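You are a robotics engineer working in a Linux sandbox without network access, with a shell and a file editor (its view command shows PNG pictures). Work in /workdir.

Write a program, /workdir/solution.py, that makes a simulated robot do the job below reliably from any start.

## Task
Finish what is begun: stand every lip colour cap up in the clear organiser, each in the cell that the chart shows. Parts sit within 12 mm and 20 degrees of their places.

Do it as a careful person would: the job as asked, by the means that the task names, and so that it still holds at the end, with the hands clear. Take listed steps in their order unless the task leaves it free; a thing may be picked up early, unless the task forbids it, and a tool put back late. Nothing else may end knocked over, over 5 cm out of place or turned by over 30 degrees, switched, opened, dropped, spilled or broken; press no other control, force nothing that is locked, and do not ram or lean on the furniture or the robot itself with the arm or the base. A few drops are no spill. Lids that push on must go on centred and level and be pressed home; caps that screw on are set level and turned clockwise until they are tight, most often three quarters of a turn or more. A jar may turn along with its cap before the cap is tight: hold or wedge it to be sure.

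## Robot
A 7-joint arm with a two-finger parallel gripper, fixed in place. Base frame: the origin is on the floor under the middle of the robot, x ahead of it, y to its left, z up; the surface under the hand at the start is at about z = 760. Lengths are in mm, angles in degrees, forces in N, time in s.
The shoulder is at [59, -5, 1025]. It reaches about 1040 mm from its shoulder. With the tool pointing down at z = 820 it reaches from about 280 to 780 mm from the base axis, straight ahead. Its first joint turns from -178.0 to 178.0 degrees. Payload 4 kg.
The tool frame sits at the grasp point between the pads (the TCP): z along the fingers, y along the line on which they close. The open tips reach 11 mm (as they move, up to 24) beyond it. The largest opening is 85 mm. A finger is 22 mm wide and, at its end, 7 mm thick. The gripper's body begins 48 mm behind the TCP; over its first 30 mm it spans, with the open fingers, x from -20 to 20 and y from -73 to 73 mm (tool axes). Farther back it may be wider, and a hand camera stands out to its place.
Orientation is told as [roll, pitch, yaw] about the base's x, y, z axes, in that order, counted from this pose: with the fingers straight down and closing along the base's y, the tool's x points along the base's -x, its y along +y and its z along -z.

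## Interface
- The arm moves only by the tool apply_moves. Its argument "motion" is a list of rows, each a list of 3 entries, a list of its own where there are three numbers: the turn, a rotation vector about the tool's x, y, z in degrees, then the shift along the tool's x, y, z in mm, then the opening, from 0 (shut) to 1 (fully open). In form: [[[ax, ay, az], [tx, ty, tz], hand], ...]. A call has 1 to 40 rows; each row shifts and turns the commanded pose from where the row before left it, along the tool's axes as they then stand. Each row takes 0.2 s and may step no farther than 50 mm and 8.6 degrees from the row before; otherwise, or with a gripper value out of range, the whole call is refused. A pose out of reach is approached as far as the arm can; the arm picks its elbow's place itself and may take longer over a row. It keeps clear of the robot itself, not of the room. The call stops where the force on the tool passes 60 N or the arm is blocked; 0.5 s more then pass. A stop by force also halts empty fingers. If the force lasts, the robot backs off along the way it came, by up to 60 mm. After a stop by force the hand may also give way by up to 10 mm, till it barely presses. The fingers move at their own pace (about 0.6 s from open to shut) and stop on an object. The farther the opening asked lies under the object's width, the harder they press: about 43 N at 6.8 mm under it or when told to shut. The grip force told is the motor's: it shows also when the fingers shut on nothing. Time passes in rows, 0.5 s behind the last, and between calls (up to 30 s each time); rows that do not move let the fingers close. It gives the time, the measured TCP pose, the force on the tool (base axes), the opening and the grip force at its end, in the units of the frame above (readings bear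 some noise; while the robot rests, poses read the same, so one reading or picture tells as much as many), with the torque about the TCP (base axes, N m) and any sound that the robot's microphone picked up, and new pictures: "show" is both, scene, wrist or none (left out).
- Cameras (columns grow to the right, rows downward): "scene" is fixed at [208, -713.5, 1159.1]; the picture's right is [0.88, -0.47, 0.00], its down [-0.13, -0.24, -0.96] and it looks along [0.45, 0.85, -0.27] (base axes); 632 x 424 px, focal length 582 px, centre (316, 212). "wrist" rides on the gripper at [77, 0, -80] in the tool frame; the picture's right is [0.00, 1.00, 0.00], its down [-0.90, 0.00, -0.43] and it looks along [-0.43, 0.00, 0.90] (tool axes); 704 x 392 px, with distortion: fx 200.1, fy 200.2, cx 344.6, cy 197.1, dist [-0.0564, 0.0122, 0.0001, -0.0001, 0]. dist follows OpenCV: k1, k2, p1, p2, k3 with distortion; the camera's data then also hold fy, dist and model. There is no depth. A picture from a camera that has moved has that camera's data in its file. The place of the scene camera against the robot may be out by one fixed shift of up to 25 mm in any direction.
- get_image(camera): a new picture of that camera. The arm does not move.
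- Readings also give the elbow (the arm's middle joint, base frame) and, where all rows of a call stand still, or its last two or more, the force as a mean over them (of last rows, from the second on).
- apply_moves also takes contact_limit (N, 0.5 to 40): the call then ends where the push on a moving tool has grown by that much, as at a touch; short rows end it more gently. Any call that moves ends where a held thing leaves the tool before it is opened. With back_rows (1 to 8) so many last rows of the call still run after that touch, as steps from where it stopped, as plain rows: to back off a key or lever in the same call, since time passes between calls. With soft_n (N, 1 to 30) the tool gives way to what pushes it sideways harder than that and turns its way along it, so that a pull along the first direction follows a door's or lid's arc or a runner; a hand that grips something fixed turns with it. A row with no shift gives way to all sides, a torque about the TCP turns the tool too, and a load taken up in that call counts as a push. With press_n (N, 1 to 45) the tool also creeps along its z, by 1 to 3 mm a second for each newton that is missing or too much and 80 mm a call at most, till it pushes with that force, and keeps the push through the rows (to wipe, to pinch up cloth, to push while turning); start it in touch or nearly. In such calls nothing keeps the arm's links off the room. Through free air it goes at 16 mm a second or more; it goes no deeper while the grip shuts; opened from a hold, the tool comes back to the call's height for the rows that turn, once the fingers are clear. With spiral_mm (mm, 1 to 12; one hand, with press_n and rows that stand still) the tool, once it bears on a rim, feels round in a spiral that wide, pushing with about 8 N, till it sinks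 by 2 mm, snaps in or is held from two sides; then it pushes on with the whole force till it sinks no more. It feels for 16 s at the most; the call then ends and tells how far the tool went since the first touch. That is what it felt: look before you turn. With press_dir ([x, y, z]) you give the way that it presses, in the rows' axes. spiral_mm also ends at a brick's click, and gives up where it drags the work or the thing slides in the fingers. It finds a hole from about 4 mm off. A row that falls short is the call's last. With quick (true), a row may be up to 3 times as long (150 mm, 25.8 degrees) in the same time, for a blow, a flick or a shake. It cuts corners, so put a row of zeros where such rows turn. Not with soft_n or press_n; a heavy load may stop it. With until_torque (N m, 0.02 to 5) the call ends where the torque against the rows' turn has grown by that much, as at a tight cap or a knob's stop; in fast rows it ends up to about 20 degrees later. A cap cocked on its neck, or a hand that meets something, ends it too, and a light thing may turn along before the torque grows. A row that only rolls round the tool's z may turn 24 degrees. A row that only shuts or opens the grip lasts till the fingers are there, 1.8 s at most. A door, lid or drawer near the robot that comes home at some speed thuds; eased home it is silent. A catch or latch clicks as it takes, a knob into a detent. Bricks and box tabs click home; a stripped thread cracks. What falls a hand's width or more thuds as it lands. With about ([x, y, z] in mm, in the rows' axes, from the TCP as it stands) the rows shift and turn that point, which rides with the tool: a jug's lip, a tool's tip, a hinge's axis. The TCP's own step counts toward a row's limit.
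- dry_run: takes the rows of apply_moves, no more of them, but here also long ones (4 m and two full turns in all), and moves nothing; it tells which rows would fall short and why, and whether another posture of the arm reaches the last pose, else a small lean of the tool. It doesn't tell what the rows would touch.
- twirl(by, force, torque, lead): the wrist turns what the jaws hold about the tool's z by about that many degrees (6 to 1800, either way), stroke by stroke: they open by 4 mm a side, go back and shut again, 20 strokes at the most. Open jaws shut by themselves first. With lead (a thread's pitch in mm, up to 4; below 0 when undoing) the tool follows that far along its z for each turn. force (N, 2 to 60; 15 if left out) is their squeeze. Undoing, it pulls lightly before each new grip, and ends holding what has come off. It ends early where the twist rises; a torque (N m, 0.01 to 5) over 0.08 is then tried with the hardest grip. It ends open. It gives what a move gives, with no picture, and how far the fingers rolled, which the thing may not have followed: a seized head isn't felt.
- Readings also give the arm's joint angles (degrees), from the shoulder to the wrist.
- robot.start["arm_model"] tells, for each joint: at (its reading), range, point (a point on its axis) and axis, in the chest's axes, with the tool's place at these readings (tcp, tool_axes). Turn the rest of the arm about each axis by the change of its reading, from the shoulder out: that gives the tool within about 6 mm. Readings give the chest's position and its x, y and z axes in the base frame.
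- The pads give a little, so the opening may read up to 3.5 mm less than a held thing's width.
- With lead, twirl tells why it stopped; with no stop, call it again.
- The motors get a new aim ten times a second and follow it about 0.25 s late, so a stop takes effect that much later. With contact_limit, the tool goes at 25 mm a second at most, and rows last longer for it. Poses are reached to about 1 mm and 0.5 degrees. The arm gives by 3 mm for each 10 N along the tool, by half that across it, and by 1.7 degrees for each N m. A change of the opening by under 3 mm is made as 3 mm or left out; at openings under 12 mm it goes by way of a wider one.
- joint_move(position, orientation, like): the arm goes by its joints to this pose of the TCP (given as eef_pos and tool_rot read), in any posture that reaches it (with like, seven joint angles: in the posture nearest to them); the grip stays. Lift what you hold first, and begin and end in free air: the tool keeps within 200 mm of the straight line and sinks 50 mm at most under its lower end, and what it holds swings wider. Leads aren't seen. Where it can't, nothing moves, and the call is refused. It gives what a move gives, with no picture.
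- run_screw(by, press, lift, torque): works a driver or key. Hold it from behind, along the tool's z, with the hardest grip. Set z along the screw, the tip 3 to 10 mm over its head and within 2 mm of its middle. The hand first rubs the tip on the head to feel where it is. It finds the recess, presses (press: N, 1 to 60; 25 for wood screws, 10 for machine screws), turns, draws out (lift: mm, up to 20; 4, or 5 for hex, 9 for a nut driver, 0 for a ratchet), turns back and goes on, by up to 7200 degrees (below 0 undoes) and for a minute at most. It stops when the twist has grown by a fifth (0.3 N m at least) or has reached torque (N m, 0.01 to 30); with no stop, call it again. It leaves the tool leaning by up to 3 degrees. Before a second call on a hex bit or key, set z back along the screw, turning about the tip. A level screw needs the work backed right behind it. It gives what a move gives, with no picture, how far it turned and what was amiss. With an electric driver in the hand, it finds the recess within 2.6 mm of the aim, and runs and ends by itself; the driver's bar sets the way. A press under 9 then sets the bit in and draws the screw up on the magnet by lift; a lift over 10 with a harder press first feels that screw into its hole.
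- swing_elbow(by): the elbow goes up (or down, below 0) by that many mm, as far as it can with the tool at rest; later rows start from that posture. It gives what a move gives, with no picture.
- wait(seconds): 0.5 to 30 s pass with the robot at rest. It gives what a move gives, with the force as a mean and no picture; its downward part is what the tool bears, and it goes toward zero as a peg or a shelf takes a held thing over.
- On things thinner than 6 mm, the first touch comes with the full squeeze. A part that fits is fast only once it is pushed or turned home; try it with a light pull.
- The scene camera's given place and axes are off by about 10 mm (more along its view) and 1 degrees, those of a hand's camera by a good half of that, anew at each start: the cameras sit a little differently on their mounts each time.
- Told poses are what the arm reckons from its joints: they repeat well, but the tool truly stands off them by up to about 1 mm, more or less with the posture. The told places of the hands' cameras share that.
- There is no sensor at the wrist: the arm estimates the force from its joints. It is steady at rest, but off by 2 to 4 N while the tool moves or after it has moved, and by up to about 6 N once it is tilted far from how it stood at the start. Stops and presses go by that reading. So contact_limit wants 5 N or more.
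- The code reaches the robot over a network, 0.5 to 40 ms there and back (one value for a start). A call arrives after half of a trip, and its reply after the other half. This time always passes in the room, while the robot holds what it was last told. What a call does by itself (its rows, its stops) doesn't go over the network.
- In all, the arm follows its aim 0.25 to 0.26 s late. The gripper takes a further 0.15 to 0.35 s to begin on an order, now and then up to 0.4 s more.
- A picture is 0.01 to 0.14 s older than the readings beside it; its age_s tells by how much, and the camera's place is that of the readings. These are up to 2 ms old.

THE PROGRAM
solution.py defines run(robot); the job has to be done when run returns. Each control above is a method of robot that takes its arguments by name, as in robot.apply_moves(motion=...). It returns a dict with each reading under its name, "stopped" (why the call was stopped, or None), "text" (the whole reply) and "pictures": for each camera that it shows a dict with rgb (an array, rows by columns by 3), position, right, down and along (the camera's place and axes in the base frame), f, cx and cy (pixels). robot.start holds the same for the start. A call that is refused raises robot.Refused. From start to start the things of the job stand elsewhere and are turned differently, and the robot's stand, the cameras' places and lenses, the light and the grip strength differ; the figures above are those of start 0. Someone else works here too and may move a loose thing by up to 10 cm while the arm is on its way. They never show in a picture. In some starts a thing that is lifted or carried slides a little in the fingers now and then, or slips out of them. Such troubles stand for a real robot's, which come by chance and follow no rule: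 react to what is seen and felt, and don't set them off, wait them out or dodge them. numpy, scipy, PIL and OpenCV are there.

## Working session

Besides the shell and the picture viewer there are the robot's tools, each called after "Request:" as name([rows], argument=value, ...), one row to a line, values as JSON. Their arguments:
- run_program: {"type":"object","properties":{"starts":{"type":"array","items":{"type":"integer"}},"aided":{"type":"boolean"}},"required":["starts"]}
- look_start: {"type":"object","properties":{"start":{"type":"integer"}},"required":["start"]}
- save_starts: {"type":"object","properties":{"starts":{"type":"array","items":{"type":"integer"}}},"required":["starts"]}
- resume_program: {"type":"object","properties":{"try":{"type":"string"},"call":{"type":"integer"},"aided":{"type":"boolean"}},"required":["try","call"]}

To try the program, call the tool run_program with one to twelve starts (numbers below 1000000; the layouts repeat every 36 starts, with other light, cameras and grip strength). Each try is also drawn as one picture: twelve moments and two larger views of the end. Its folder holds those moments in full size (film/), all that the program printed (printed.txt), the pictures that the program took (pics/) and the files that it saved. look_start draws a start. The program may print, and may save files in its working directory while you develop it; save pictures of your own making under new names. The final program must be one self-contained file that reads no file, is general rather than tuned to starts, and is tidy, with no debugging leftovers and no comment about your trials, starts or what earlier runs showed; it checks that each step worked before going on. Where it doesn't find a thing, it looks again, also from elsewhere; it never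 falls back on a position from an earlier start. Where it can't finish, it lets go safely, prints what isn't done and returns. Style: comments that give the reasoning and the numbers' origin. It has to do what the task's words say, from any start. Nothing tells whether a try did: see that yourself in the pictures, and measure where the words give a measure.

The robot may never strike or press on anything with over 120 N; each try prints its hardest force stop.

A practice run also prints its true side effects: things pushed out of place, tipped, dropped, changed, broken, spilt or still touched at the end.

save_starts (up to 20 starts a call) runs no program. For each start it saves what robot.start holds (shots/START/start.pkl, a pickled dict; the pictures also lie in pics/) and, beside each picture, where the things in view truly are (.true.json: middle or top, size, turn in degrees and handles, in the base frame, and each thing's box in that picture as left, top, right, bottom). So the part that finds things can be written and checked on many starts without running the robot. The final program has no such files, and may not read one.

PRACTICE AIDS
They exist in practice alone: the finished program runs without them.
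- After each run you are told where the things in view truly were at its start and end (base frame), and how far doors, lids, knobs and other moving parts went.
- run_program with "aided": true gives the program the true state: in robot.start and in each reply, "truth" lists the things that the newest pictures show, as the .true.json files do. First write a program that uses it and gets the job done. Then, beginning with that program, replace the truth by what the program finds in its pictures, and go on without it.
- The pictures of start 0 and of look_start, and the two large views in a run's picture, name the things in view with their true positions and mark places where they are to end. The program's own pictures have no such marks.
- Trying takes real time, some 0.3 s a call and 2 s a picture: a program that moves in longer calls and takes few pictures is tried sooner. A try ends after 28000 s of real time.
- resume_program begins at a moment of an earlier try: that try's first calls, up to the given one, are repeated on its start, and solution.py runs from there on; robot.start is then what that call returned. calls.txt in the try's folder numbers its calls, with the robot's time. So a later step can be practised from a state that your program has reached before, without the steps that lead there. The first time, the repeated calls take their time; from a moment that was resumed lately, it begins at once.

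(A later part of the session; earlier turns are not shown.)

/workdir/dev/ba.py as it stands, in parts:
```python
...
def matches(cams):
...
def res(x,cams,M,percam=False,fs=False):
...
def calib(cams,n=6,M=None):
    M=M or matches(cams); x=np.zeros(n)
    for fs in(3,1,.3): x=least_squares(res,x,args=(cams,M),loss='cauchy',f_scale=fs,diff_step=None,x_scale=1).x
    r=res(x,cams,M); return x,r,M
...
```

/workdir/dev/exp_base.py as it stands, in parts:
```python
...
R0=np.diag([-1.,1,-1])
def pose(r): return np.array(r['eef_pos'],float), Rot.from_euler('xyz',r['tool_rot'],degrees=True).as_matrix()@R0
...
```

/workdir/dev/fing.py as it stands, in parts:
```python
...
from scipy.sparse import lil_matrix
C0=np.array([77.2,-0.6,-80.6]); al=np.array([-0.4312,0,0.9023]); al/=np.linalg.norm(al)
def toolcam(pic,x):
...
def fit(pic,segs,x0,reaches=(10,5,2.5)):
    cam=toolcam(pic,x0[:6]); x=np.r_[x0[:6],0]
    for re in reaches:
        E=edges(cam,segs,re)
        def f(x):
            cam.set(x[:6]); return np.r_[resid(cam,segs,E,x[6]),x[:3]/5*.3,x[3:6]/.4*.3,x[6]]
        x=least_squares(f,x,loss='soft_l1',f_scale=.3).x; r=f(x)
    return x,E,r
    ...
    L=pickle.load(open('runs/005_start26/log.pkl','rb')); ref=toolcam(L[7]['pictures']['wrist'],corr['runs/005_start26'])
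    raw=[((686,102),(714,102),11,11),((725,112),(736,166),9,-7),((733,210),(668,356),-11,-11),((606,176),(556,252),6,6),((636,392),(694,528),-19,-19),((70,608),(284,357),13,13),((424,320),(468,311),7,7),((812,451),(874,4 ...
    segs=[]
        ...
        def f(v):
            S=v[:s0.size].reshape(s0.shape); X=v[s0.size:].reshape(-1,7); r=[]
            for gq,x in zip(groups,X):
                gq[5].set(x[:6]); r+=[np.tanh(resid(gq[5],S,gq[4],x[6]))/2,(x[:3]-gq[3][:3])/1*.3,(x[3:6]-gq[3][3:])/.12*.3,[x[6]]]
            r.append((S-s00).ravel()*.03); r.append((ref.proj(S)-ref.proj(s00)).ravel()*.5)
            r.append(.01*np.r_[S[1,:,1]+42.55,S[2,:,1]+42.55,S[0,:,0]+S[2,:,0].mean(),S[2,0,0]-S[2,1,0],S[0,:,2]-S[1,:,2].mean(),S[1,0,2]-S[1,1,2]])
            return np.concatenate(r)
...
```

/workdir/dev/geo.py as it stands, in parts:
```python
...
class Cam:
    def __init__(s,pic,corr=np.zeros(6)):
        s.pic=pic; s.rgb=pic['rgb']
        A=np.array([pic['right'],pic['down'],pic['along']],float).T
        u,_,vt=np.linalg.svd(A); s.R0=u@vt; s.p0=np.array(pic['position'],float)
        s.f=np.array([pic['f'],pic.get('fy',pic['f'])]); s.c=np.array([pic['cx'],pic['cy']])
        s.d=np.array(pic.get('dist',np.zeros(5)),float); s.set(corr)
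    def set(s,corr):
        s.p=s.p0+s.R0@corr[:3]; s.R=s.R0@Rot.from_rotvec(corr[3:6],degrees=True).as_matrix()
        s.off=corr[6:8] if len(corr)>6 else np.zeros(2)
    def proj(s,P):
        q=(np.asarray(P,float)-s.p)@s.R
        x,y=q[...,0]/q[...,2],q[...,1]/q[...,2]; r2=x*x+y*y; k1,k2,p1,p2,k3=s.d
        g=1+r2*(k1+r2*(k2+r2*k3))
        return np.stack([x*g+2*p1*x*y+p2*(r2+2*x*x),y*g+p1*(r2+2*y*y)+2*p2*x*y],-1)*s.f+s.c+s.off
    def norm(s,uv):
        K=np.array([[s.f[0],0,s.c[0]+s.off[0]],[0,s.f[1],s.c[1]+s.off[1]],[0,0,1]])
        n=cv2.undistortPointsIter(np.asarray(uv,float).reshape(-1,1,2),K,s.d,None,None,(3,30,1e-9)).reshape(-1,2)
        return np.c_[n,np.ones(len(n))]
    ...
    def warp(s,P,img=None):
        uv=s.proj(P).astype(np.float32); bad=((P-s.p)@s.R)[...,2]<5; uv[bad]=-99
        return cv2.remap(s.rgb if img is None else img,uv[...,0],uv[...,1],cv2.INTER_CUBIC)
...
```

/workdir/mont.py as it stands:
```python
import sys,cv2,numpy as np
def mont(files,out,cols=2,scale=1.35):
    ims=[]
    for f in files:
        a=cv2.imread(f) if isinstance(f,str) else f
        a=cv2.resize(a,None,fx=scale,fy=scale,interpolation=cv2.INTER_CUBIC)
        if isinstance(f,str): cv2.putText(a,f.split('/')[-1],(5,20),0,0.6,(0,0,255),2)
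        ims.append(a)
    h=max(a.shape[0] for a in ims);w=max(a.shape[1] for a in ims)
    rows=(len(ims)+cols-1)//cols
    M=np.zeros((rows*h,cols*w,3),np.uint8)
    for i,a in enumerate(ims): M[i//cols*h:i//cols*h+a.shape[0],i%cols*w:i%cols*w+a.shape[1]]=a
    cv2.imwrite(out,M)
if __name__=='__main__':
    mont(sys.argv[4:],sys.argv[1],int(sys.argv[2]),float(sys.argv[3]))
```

View /tmp/a.png

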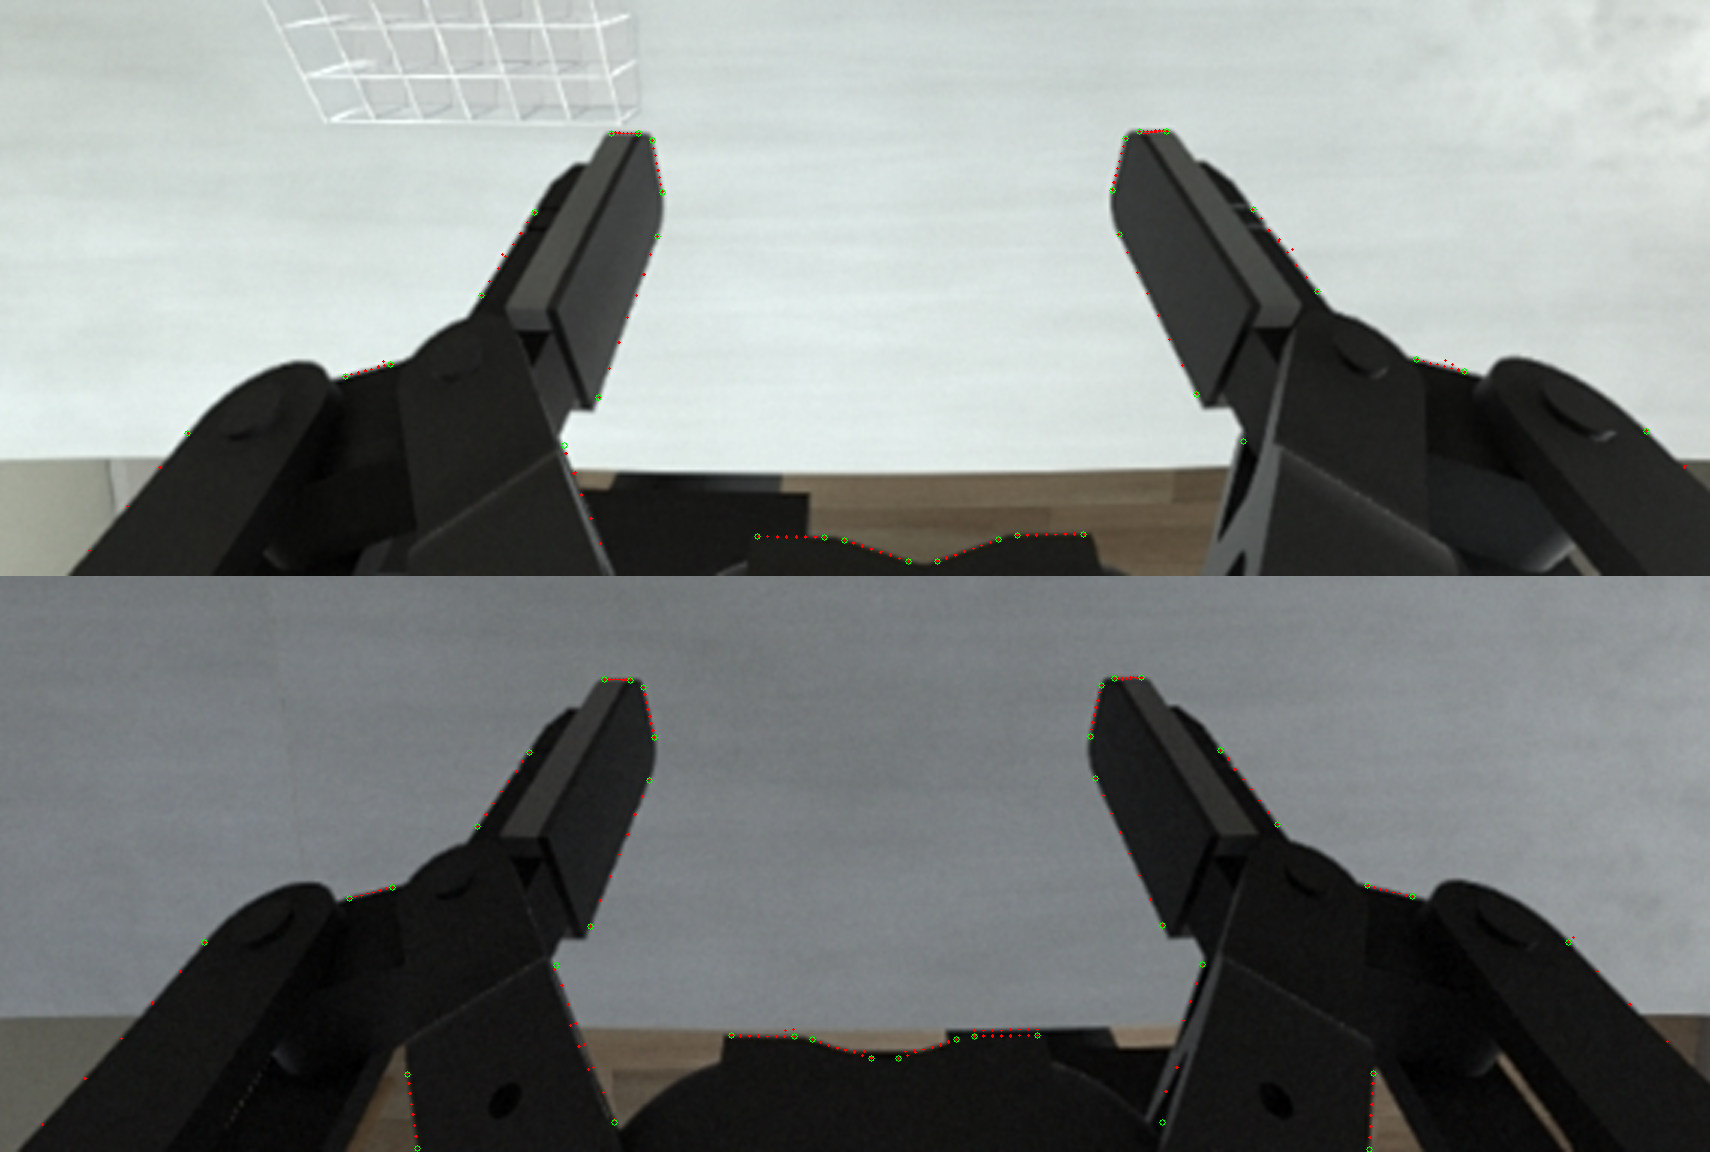

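```bash
cd /workdir; python3 - <<'E'
s=open('dev/fing.py').read()
s=s.replace("((636,392),(694,528),-19,-19),","")
s=s.replace("r.append(.01*np.r_[S[1,:,1]+42.55,S[2,:,1]+42.55,S[0,:,0]+S[2,:,0].mean(),S[2,0,0]-S[2,1,0],S[0,:,2]-S[1,:,2].mean(),S[1,0,2]-S[1,1,2]])",
"r.append(5*np.r_[S[1,:,1]+42.55,S[2,:,1]+42.55,S[2,:,0]+11,S[1,0,2]-S[1,1,2],S[0,0,2]-S[0,1,2],S[0,0,0]-S[0,1,0],S[6,0,0]-S[6,1,0],S[7,0,0]-S[7,1,0],S[6,0,0]-S[7,1,0],S[4,0,0]-S[4,1,0],S[5,0,0]-S[5,1,0],S[3,0,0]-S[3,1,0],S[8,0,0]-S[8,1,0]])")
open('dev/fing.py','w').write(s)
E
python3 dev/fing.py | tail -17; python3 - <<'E'
import sys; sys.path.insert(0,'dev')
from fing import *
segs,X=pickle.load(open('dev/fing.pkl','rb'))
for d in list(X)[:4]:
    L=pickle.load(open(d+'/log.pkl','rb'))
    xs=np.array([fit(L[k]['pictures']['wrist'],segs,X[d],(2.5,2.5))[0] for k in range(9)])
    print(d,np.median(xs,0).round(2),xs.std(0).round(2))
want=np.array([[600,0,1020],[560,100,1000],[520,200,990],[660,170,970],[660,0,970],[660,-170,970],[520,-170,970],[520,0,970],[560,-100,1000]])
L=pickle.load(open('runs/004_start0/log.pkl','rb'))
A=np.array([[0,1,0],np.cross(al,[0,1,0]),al]).T
for r,w in zip(L[1:],want):
    c=Cam(r['pictures']['wrist']); R=c.R@A.T; p=c.p-R@C0
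    print((np.array(r['eef_pos'])-w).round(1),(p-w).round(1),Rot.from_matrix(R@R0.T).as_euler('xyz',degrees=True).round(2),r['tool_rot'])
T=[]
for d in X:
  for r in pickle.load(open(d+'/log.pkl','rb')):
    c=Cam(r['pictures']['wrist']); p,R=pose(r); T.append(np.r_[R.T@(c.p-p),(R.T@c.R).ravel()])
print(np.mean(T,0).round(4),np.std(T,0).round(4))
E
```

```text
 [ -5.72 -42.56   9.7    6.49 -42.56   9.7 ]
 [-11.01 -42.52 -25.44 -11.   -42.54   3.88]
 [  6.56 -55.87  -7.72   6.56 -55.99 -22.65]
 [ 11.5  -73.83 -42.94  11.49 -71.23 -63.78]
 [  6.52 -61.8  -32.41   6.52 -66.32 -34.06]
 [  9.59  -8.7  -49.51   9.6  -14.73 -49.5 ]
 [  9.59  -1.26 -51.3    9.59  -6.92 -49.77]
 [ 16.78 -39.71 -56.39  16.78 -35.75 -61.06]]
runs/004_start0 [-4.99 -1.28  5.2   0.14 -0.21  0.21  0.03] diff [ 0.12  0.78 -0.55  0.03  0.06 -0.03] 646 0.08
runs/004_start4 [-3.07 -0.39  2.3  -0.03  0.83  0.41  0.06] diff [-0.29 -0.3   0.27 -0.08  0.07 -0.  ] 725 0.09
runs/005_start1 [-1.58  2.18  1.63 -0.42 -0.45  0.26  0.04] diff [-0.29  1.23 -0.86  0.04  0.1  -0.  ] 798 0.07
runs/005_start18 [ 7.09 -2.62  5.03 -0.12 -0.05 -0.25  0.14] diff [ 0.25  0.52  0.15  0.03  0.03 -0.02] 652 0.06
runs/005_start19 [ 9.57  3.43 -4.17 -0.52  0.08 -0.7  -0.06] diff [ 0.26  0.31 -0.2  -0.01  0.11 -0.13] 824 0.06
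runs/005_start20 [-1.650e+00 -1.000e-02 -1.182e+01 -3.000e-02  1.800e-01 -3.400e-01
 -4.000e-02] diff [ 0.2   0.42  0.52 -0.01  0.05 -0.01] 851 0.06
runs/005_start26 [ 1.24  2.41 -6.44 -0.6  -0.27 -0.36  0.07] diff [ 0.12  0.17  0.08 -0.05  0.05  0.04] 831 0.05
runs/005_start6 [ 1.78  0.85  4.48  0.47 -0.15 -0.17  0.2 ] diff [ 0.03  0.61  0.24  0.07  0.04 -0.01] 686 0.07
runs/004_start0 [-5.04 -1.25  5.17  0.16 -0.19  0.19  0.04] [0.15 0.13 0.07 0.1  0.06 0.03 0.05]
runs/004_start4 [-3.07 -0.38  2.29 -0.03  0.84  0.4   0.06] [0.05 0.14 0.05 0.1  0.02 0.02 0.03]
runs/005_start1 [-1.61  2.23  1.62 -0.4  -0.44  0.25  0.05] [0.02 0.06 0.04 0.04 0.01 0.02 0.02]
runs/005_start18 [ 7.05 -2.58  5.03 -0.11 -0.03 -0.26  0.15] [0.1  0.14 0.04 0.09 0.05 0.03 0.02]
[-0.2  0.7  0.1] [-0.4  1.1 -0.2] [-0.06  0.16  0.09] [-0.1, 0.0, 0.0]
[-0.6 -0.3 -0.5] [-1.9 -0.7 -0.5] [ 0.22  0.13 90.26] [0.1, 0.0, 90.2]
[ 0.7 -0.3  0.3] [-0.2 -1.5  0.5] [-3.0000e-02  1.4890e+01  1.7977e+02] [0.0, 15.0, 179.7]
[ 0.   0.2 -0.5] [-0.6 -0.9 -0.5] [ 4.0000e-02  1.9880e+01 -1.7992e+02] [0.0, 20.0, -180.0]
[0.3 0.6 0. ] [-0.5 -0.5  0.1] [ 4.0000e-02  1.9880e+01 -1.7986e+02] [0.0, 20.0, -179.9]
[ 0.  -0.1 -0.2] [-0.7 -1.3 -0.2] [ 2.0000e-02  1.9850e+01 -1.7989e+02] [0.0, 19.9, -180.0]
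[-0.6 -0.4 -0.5] [-1.2 -1.5 -0.6] [ 5.0000e-02  1.9900e+01 -1.7992e+02] [0.0, 20.0, -180.0]
[0.  0.6 0. ] [-0.6 -0.7  0. ] [-1.2000e-01  2.0200e+01  1.7991e+02] [-0.1, 20.3, 179.8]
[ 0.8 -0.3 -0.1] [ 0.8 -1.2 -0. ] [-2.600e-01  7.000e-02 -9.992e+01] [-0.1, 0.1, -100.0]
[ 7.71161e+01 -1.61000e-02 -8.05775e+01 -1.00000e-04 -9.02600e-01
 -4.30400e-01  1.00000e+00 -0.00000e+00 -2.00000e-04  1.00000e-04
 -4.30400e-01  9.02600e-01] [4.627e-01 5.001e-01 1.774e-01 1.200e-03 5.000e-04 1.100e-03 0.000e+00
 1.200e-03 1.000e-03 1.100e-03 1.100e-03 5.000e-04]
```

```bash
cd /workdir; sed -i 's/C0=np.array(\[77.2,-0.6,-80.6\]); al=np.array(\[-0.4312,0,0.9023\])/C0=np.array([77.1,0,-80.6]); al=np.array([-0.4304,0,0.9026])/' dev/fing.py; python3 dev/fing.py | tail -17;  python3 - <<'E'
import sys; sys.path.insert(0,'dev')
from fing import *
import ba
np.set_printoptions(suppress=True,linewidth=200)
segs,X=pickle.load(open('dev/fing.pkl','rb'))
A=np.array([[0,1,0],np.cross(al,[0,1,0]),al]).T
for d in X:
    L=pickle.load(open(d+'/log.pkl','rb'))
    cams=[Cam(r['pictures']['wrist']) for r in L]; M=ba.matches(cams)
    r1=ba.res(X[d][:6],cams,M); x1,q1,_=ba.calib(cams,6,M); ok=abs(q1)<1.5
    dd=[]
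    for c,r in zip(cams,L):
        p,R=pose(r); dd.append(c.p0-(p+R@C0)); c.p0=p+R@C0; c.R0=R@A
    r2=ba.res(X[d][:6],cams,M); x2,q2,_=ba.calib(cams,6,M)
    print(d,[np.median(abs(r[ok])).round(3) for r in(r1,q1,r2,q2)],(x1-X[d][:6]).round(2),(x2-X[d][:6]).round(2),np.mean(dd,0).round(2),np.std(dd,0).round(2))
E
```

```text
 [ -5.99 -42.55   9.9    6.24 -42.56   9.9 ]
 [-11.05 -42.45 -25.17 -11.02 -42.5    4.23]
 [  6.34 -55.63  -7.31   6.34 -55.76 -22.3 ]
 [ 11.28 -73.52 -42.72  11.28 -70.91 -63.63]
 [  6.18 -61.54 -32.02   6.18 -66.08 -33.68]
 [  9.24  -8.15 -49.16   9.24 -14.22 -49.14]
 [  9.25  -0.67 -51.09   9.24  -6.36 -49.57]
 [ 16.51 -39.36 -56.27  16.51 -35.38 -60.95]]
runs/004_start0 [-5.58 -1.13  5.65  0.16 -0.21  0.21  0.23] diff [-0.47  0.94 -0.1   0.05  0.07 -0.03] 645 0.08
runs/004_start4 [-3.65 -0.23  2.76 -0.01  0.83  0.41  0.25] diff [-0.87 -0.14  0.74 -0.06  0.06 -0.  ] 715 0.08
runs/005_start1 [-2.18  2.33  2.1  -0.41 -0.44  0.26  0.24] diff [-0.89  1.38 -0.39  0.06  0.11 -0.  ] 782 0.07
runs/005_start18 [ 6.49 -2.45  5.5  -0.11 -0.06 -0.25  0.34] diff [-0.34  0.69  0.61  0.05  0.02 -0.02] 647 0.05
runs/005_start19 [ 8.97  3.58 -3.68 -0.51  0.08 -0.7   0.12] diff [-0.35  0.46  0.28  0.    0.1  -0.13] 815 0.07
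runs/005_start20 [-2.250e+00  1.500e-01 -1.132e+01 -1.000e-02  1.800e-01 -3.500e-01
  1.300e-01] diff [-0.4   0.58  1.02  0.01  0.05 -0.02] 848 0.06
runs/005_start26 [ 0.64  2.57 -5.96 -0.57 -0.27 -0.36  0.25] diff [-0.48  0.33  0.57 -0.02  0.05  0.04] 833 0.06
runs/005_start6 [ 1.23  0.98  4.94  0.47 -0.17 -0.16  0.39] diff [-0.52  0.74  0.7   0.07  0.02 -0.  ] 684 0.08
runs/004_start0 [np.float64(0.258), np.float64(0.209), np.float64(0.266), np.float64(0.229)] [ 0.47 -0.94  0.1  -0.05 -0.07  0.03] [ 0.65 -1.47 -0.07 -0.16 -0.07 -0.04] [-0.39 -0.44  0.01] [0.14 0.14 0.1 ]
runs/004_start4 [np.float64(0.329), np.float64(0.258), np.float64(0.339), np.float64(0.28)] [ 0.87  0.14 -0.74  0.06 -0.06  0.  ] [ 1.08 -0.48  0.93  0.04 -0.11  0.05] [ 0.33  0.39 -0.09] [0.2  0.12 0.13]
runs/005_start1 [np.float64(0.319), np.float64(0.244), np.float64(0.321), np.float64(0.253)] [ 0.89 -1.38  0.39 -0.06 -0.11  0.  ] [ 0.89 -2.08  1.66 -0.13 -0.12  0.08] [-0.22 -0.61  0.02] [0.11 0.15 0.13]
runs/005_start18 [np.float64(0.25), np.float64(0.214), np.float64(0.29), np.float64(0.22)] [ 0.34 -0.69 -0.61 -0.05 -0.02  0.02] [ 0.57 -1.    0.24 -0.05 -0.03 -0.06] [0.21 0.76 0.07] [0.09 0.12 0.15]
runs/005_start19 [np.float64(0.31), np.float64(0.229), np.float64(0.291), np.float64(0.243)] [ 0.35 -0.46 -0.28 -0.   -0.1   0.13] [ 0.64 -1.22  1.37 -0.07 -0.11  0.12] [ 0.57 -0.09 -0.14] [0.13 0.13 0.14]
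runs/005_start20 [np.float64(0.307), np.float64(0.239), np.float64(0.323), np.float64(0.257)] [ 0.4  -0.58 -1.02 -0.01 -0.05  0.02] [ 0.47  0.05 -0.47  0.11 -0.05 -0.01] [0.45 0.55 0.05] [0.15 0.26 0.13]
runs/005_start26 [np.float64(0.285), np.float64(0.209), np.float64(0.279), np.float64(0.215)] [ 0.48 -0.33 -0.57  0.02 -0.05 -0.04] [ 0.65 -0.42 -0.49  0.01 -0.1   0.03] [-0.13  0.63  0.07] [0.18 0.19 0.2 ]
runs/005_start6 [np.float64(0.293), np.float64(0.237), np.float64(0.305), np.float64(0.243)] [ 0.52 -0.74 -0.7  -0.07 -0.02  0.  ] [ 0.36 -0.71  0.52  0.01 -0.02  0.02] [ 0.52 -0.46  0.1 ] [0.12 0.2  0.11]
```

```bash
cd /workdir; cp dev/geo.py /tmp/geo_bak.py; sed -i "s/s.c=np.array(\[pic\['cx'\],pic\['cy'\]\])/s.c=np.array([pic['cx'],pic['cy']])-0.5/" dev/geo.py; python3 dev/ba.py | grep runs | cut -c1-100; python3 dev/fing.py | tail -18 | cut -c1-150
```

```text
runs/004_start0 [-5.71 -2.59  5.71  0.15 -0.3   0.23] 2478 1795 0.315 t 1.5
runs/004_start4 [-3.45 -1.26  1.99  0.    0.75  0.41] 3001 1798 0.551 t 2.4
runs/005_start1 [-2.03  0.65  2.53 -0.38 -0.56  0.26] 3192 2188 0.395 t 1.9
runs/005_start18 [ 6.23 -3.45  5.04 -0.07 -0.11 -0.23] 2114 1614 0.295 t 1.2
runs/005_start19 [ 8.76  2.63 -3.59 -0.44 -0.06 -0.56] 3532 2442 0.366 t 2.0
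runs/005_start20 [ -2.49  -0.7  -12.31   0.07   0.1   -0.33] 2919 2154 0.352 t 1.7
runs/005_start26 [ 0.75  1.36 -6.34 -0.55 -0.39 -0.41] 2890 2030 0.34 t 1.9
runs/005_start6 [ 1.19 -0.29  4.47  0.45 -0.21 -0.16] 2716 1750 0.452 t 2.0
 [ 19.  -38.3 -56.7  19.  -34.6 -61.3]]
[[  9.51 -43.67   8.75   9.53 -48.6    8.77]
 [ -5.66 -42.55  10.48   6.61 -42.56  10.48]
 [-11.   -42.53 -24.6  -11.   -42.55   4.86]
 [  6.66 -55.91  -6.8    6.67 -56.04 -21.8 ]
 [ 11.76 -73.7  -42.36  11.76 -71.07 -63.28]
 [  6.52 -61.9  -31.55   6.52 -66.46 -33.21]
 [  9.62  -8.44 -48.7    9.62 -14.52 -48.69]
 [  9.62  -0.97 -50.56   9.62  -6.66 -49.03]
 [ 16.85 -39.73 -55.67  16.85 -35.74 -60.37]]
runs/004_start0 [-5.77 -1.88  5.7   0.18 -0.24  0.19 -0.04] diff [-0.06  0.71 -0.02  0.03  0.06 -0.04] 647 0.05
runs/004_start4 [-3.69 -1.01  2.8  -0.    0.73  0.43 -0.01] diff [-0.24  0.24  0.81 -0.   -0.02  0.02] 726 0.06
runs/005_start1 [-2.15  1.58  2.12 -0.38 -0.56  0.27 -0.02] diff [-0.12  0.93 -0.41 -0.    0.    0.01] 792 0.06
runs/005_start18 [ 6.35 -3.19  5.54 -0.07 -0.1  -0.26  0.07] diff [ 0.12  0.26  0.51 -0.    0.01 -0.03] 647 0.05
runs/005_start19 [ 9.05  2.88 -3.65 -0.46 -0.05 -0.68 -0.13] diff [ 0.28  0.25 -0.05 -0.02  0.   -0.12] 816 0.05
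runs/005_start20 [ -2.2   -0.57 -11.35   0.04   0.04  -0.33  -0.1 ] diff [ 0.29  0.12  0.96 -0.03 -0.05  0.  ] 851 0.05
runs/005_start26 [ 0.7   1.83 -5.94 -0.54 -0.4  -0.35  0.01] diff [-0.05  0.47  0.4   0.01 -0.01  0.06] 831 0.05
runs/005_start6 [ 1.14  0.26  4.98  0.51 -0.23 -0.16  0.12] diff [-0.05  0.54  0.51  0.05 -0.02  0.  ] 681 0.06
```

```bash
cd /workdir; sed -i "s/S\[2,:,0\]+11,/S[2,0,0]-S[2,1,0],/" dev/fing.py; python3 dev/fing.py | tail -17 | cut -c1-150; python3 - <<'E'
import cv2,numpy as np,pickle
L=pickle.load(open('runs/003_start1/log.pkl','rb'))
def crop(a,x0,y0,x1,y1,k):
    a=a[y0:y1,x0:x1,::-1].astype(float); a=np.clip((a-np.percentile(a,3))/(np.percentile(a,99.7)-np.percentile(a,3)),0,1)
    return cv2.resize((a*255).astype(np.uint8),None,fx=k,fy=k,interpolation=cv2.INTER_CUBIC)
import sys; sys.path.insert(0,'.')
from mont import mont
L0=pickle.load(open('runs/004_start0/log.pkl','rb'))
L6=pickle.load(open('runs/005_start6/log.pkl','rb'))
mont([crop(L[10]['pictures']['wrist']['rgb'],270,65,450,235,5),crop(L[7]['pictures']['wrist']['rgb'],420,160,640,330,4.3),crop(L0[0]['pictures']['scene']['rgb'],215,205,345,345,6.3),crop(L6[0]['pictures']['scene']['rgb'],315,215,445,355,6.3)],'/tmp/a.png',2,1)
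E
```

```text
[[  9.52 -43.67   8.75   9.54 -48.6    8.76]
 [ -5.65 -42.55  10.48   6.62 -42.56  10.48]
 [-10.99 -42.53 -24.6  -10.99 -42.55   4.85]
 [  6.67 -55.9   -6.8    6.67 -56.04 -21.8 ]
 [ 11.76 -73.7  -42.36  11.76 -71.07 -63.28]
 [  6.52 -61.9  -31.55   6.52 -66.46 -33.22]
 [  9.62  -8.44 -48.71   9.63 -14.52 -48.69]
 [  9.62  -0.97 -50.56   9.62  -6.66 -49.03]
 [ 16.85 -39.73 -55.67  16.85 -35.74 -60.37]]
runs/004_start0 [-5.77 -1.88  5.7   0.18 -0.24  0.19 -0.04] diff [-0.06  0.71 -0.02  0.03  0.06 -0.04] 647 0.05
runs/004_start4 [-3.69 -1.01  2.8  -0.    0.73  0.43 -0.01] diff [-0.24  0.24  0.81 -0.   -0.02  0.02] 726 0.06
runs/005_start1 [-2.15  1.58  2.12 -0.38 -0.56  0.27 -0.02] diff [-0.12  0.93 -0.41 -0.    0.    0.01] 792 0.06
runs/005_start18 [ 6.35 -3.19  5.54 -0.07 -0.1  -0.26  0.08] diff [ 0.12  0.26  0.5  -0.    0.01 -0.03] 647 0.05
runs/005_start19 [ 9.05  2.87 -3.65 -0.46 -0.05 -0.68 -0.13] diff [ 0.28  0.25 -0.05 -0.02  0.   -0.12] 816 0.05
runs/005_start20 [ -2.2   -0.57 -11.35   0.04   0.04  -0.33  -0.1 ] diff [ 0.29  0.12  0.96 -0.03 -0.05  0.  ] 851 0.05
runs/005_start26 [ 0.7   1.83 -5.94 -0.54 -0.4  -0.35  0.01] diff [-0.05  0.47  0.4   0.01 -0.01  0.06] 831 0.05
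runs/005_start6 [ 1.14  0.25  4.98  0.51 -0.23 -0.16  0.13] diff [-0.05  0.54  0.51  0.05 -0.02  0.  ] 681 0.06
```

View /tmp/a.png

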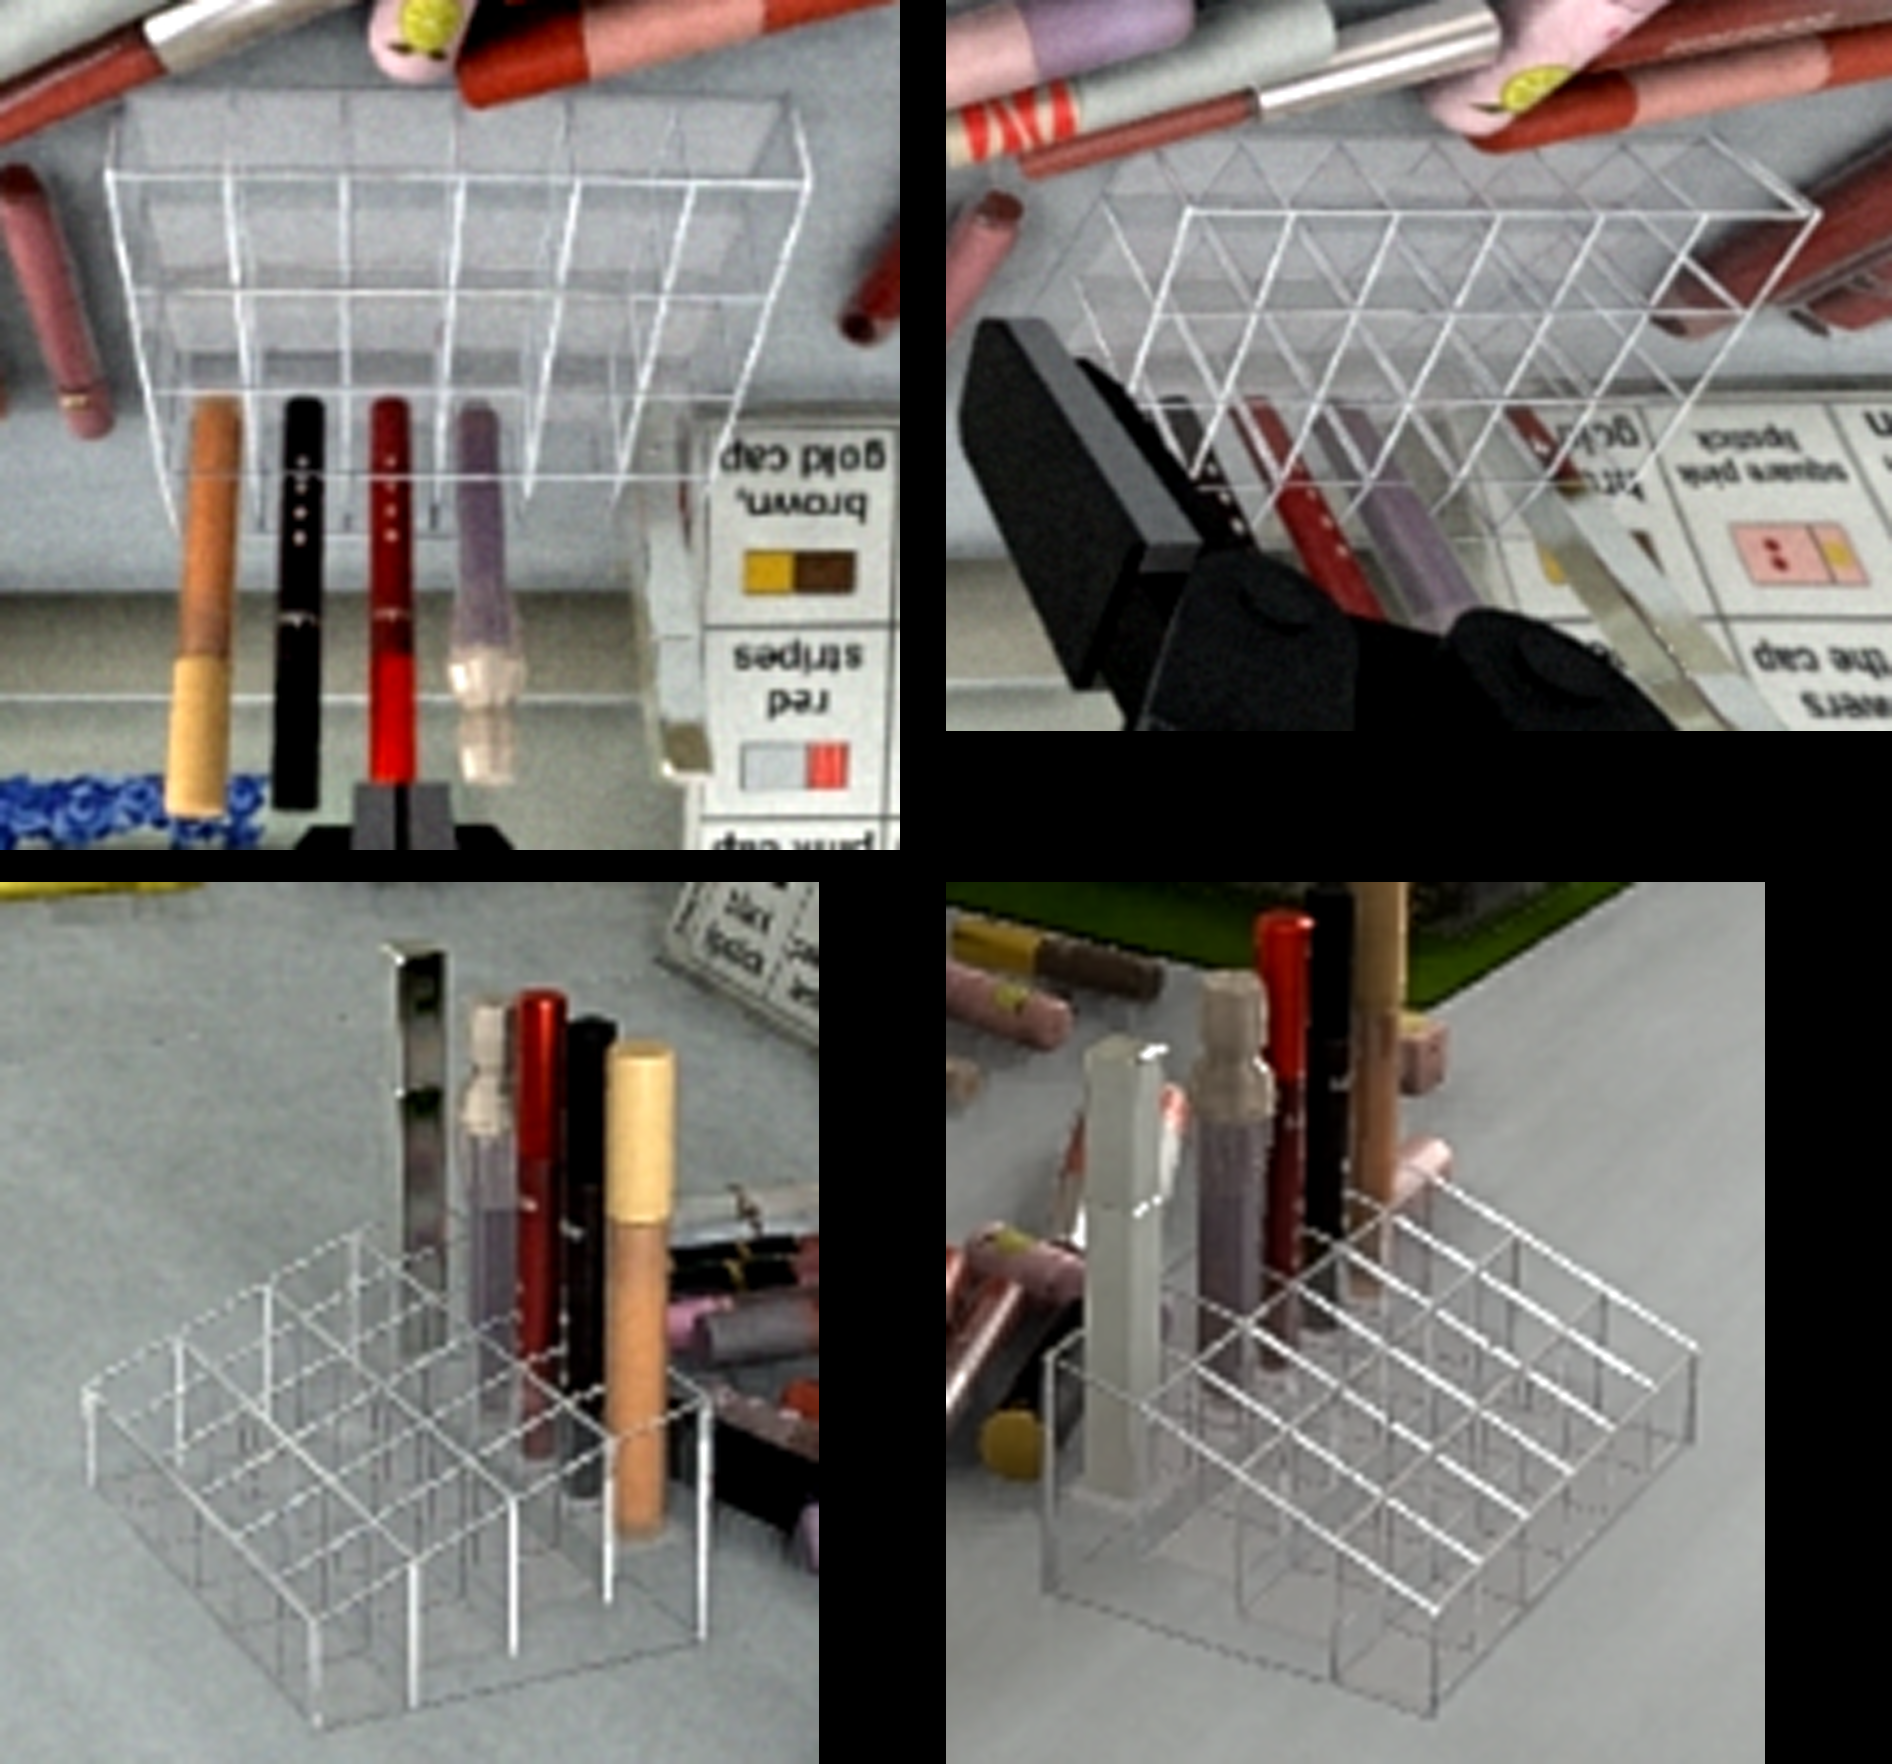

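```bash
cd /workdir; cat > dev/orgfit.py <<'E'
import sys; sys.path.insert(0,'/workdir/dev')
from fing import *
import json
from scipy.ndimage import gaussian_filter1d
np.set_printoptions(suppress=True,linewidth=200)
segs,X=pickle.load(open('dev/fing.pkl','rb'))
def load(d):
    L=pickle.load(open(d+'/log.pkl','rb')); x=X[d] if d in X else X['runs/005_start1']
    dd=np.mean([Cam(r['pictures']['wrist']).p0-(pose(r)[0]+pose(r)[1]@C0) for r in L if 'wrist' in r['pictures']],0)
    cams=[]
    for r in L:
        if 'wrist' not in r['pictures']: continue
        c=Cam(r['pictures']['wrist']); c.p0-=dd; c.set(x[:6]); c.width=r['grip_width']; cams.append(c)
    return cams
def truth(d):
    s=int(d.split('start')[1])%36; th={}
    for c in('scene','wrist'):
        for t in json.load(open(f'shots/{s}/pics/000_{c}.true.json'))['things']: th[t['name']]=t
    return th
def pts(g):
    xs=g[:5];zs=g[5:10];ys=g[10:17]; P=[];D=[]
    for i in range(5):
        for j in range(6):
            for t in(.3,.5,.7): P.append([xs[i],ys[j]+(ys[j+1]-ys[j])*t,zs[i]]);D.append([0,1,0])
    for j in range(7):
        for i in range(4):
            for t in(.3,.5,.7): P.append([xs[i]+(xs[i+1]-xs[i])*t,ys[j],g[17]+g[18]*(xs[i]+(xs[i+1]-xs[i])*t)]);D.append([1,0,g[18]])
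    return np.array(P),np.array(D)
def W(P,o): return P@Rot.from_euler('z',o[2],degrees=True).as_matrix().T+[o[0],o[1],760+o[3]]
def meas(c,P,D,reach):
    g=c.rgb.astype(float).mean(2)
    uv=c.proj(P); d=c.proj(P+D*.5)-uv; d/=np.linalg.norm(d,axis=1,keepdims=True); nn=np.c_[-d[:,1],d[:,0]]
    s=np.arange(-reach-3,reach+3.01,.25)
    Q=uv[:,None,None]+nn[:,None,None]*s[None,:,None,None]+d[:,None,None]*np.array([-1,0,1])[None,None,:,None]
    v=map_coordinates(g,[Q[...,1],Q[...,0]],order=3,mode='nearest').mean(2)
    rd=-gaussian_filter1d(v,3.5,axis=1,order=2,truncate=6)*16
    j=12+rd[:,12:-12].argmax(1); a=np.arange(len(j))
    dj=.5*(rd[a,j-1]-rd[a,j+1])/(rd[a,j-1]-2*rd[a,j]+rd[a,j+1]-1e-9)
    med=np.median(g[:200])
    ok=(j>12)&(j<len(s)-13)&(rd[a,j]>.02*med)&(v[a,j-9]>.6*med)&(v[a,j+9]>.6*med)&(uv[:,0]>30)&(uv[:,0]<670)&(uv[:,1]>3)&(uv[:,1]<385)
    return ok,uv+nn*(s[j]+dj*.25)[:,None],nn
if __name__=='__main__':
    g=np.r_[-50,-25,0,25,50,22,32.25,42.5,52.75,63,np.arange(-75,76,25),42.5,.41].astype(float)
    runs=list(X)+['runs/003_start1']; C=[load(d) for d in runs]
    O=np.array([[*truth(d)['clear lipstick organiser']['centre'][:2],truth(d)['clear lipstick organiser']['yaw']+90,0] for d in runs]); O0=O.copy()
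    for reach in(4,3,2,1.5):
        P,D=pts(g); M=[[meas(c,W(P,o),W(P+D,o)-W(P,o),reach) for c in cs] for cs,o in zip(C,O)]
        def f(v):
            P,_=pts(v[:19]); r=[]
            for cs,ms,o in zip(C,M,v[19:].reshape(-1,4)):
                Pw=W(P,o)
                for c,(ok,uv,nn) in zip(cs,ms): r.append(((c.proj(Pw[ok])-uv[ok])*nn[ok]).sum(1))
            oo=v[19:].reshape(-1,4)
            return np.concatenate(r+[100*np.r_[v[:5].mean(),v[10:17].mean(),oo[:,3].mean()]])
        v=least_squares(f,np.r_[g,O.ravel()],loss='cauchy',f_scale=.5,max_nfev=15).x; g=v[:19]; O=v[19:].reshape(-1,4)
        print(g.round(2),len(f(v)),np.median(abs(f(v))))
    print((O-O0).round(2))
    pickle.dump(dict(zip(runs,O)),open('dev/org.pkl','wb'))
E
time python3 dev/orgfit.py
```

```text
[-48.9  -23.86   0.96  26.02  51.98  27.45  37.41  47.44  57.09  64.34 -75.02 -49.94 -25.03  -0.02  24.97  49.92  75.11  45.68   0.39] 10463 0.27140345378972264
[-50.26 -25.2   -0.41  24.54  51.28  69.93  79.75  89.95  99.87 106.15 -75.03 -49.94 -25.02  -0.02  24.98  49.91  75.13  88.71   0.39] 10531 0.25626178561190516
[-50.3  -25.24  -0.44  24.52  51.49  69.88  79.7   89.88  99.8  105.71 -75.04 -49.95 -25.03  -0.02  24.99  49.91  75.13  88.71   0.39] 10445 0.2454623908414013
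[-50.32 -25.26  -0.46  24.5   51.55  69.88  79.7   89.89  99.8  105.65 -75.04 -49.94 -25.03  -0.02  25.    49.91  75.13  88.73   0.4 ] 10249 0.23686757782566858
[[ -0.57  -0.12   0.13 -40.83]
 [  0.79  -0.05  -0.06 -40.67]
 [ -0.13  -0.03  -0.3  -41.2 ]
 [ -0.41  -0.8   -0.2  -41.54]
 [ -0.61  -0.24  -0.25 -42.46]
 [ -0.38  -0.17  -0.29 -41.6 ]
 [  0.59  -0.59   0.4  -41.47]
 [ -0.02  -0.05   0.2  -41.14]
 [  0.56  -0.06  -0.27 -41.39]]
real	0m13.981s
user	0m19.751s
sys	0m0.144s
```

```bash
cd /workdir; cat > /tmp/o.py <<'E'
import sys; sys.path.insert(0,'/workdir/dev')
from orgfit import *
d='runs/005_start19'; cs=load(d); th=truth(d)
xs=np.arange(830,490,-.25); ys=np.arange(230,-300,-.25)
P=np.stack([*np.meshgrid(xs,ys,indexing='ij'),np.full((len(xs),len(ys)),768.)],-1)
best=np.full(P.shape[:2],1e9); M=np.zeros(P.shape,np.uint8)
for c in cs[3:9]:
    uv=c.proj(P); dist=np.linalg.norm(P[...,:2]-c.p[:2],axis=-1)+1e9*((uv[...,1]>215)|(uv[...,1]<2))
    im=c.warp(P); m=dist<best; M[m]=im[m]; best[m]=dist[m]
M=np.clip(M*1.4,0,255).astype(np.uint8)[...,::-1].copy()
for n,t in th.items():
    cv2.circle(M,(int((230-t['centre'][1])*4),int((830-t['centre'][0])*4)),4,(0,255,0),-1)
cv2.imwrite('/tmp/a.png',M)
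E
python3 /tmp/o.py
```

```text
(no output)
```

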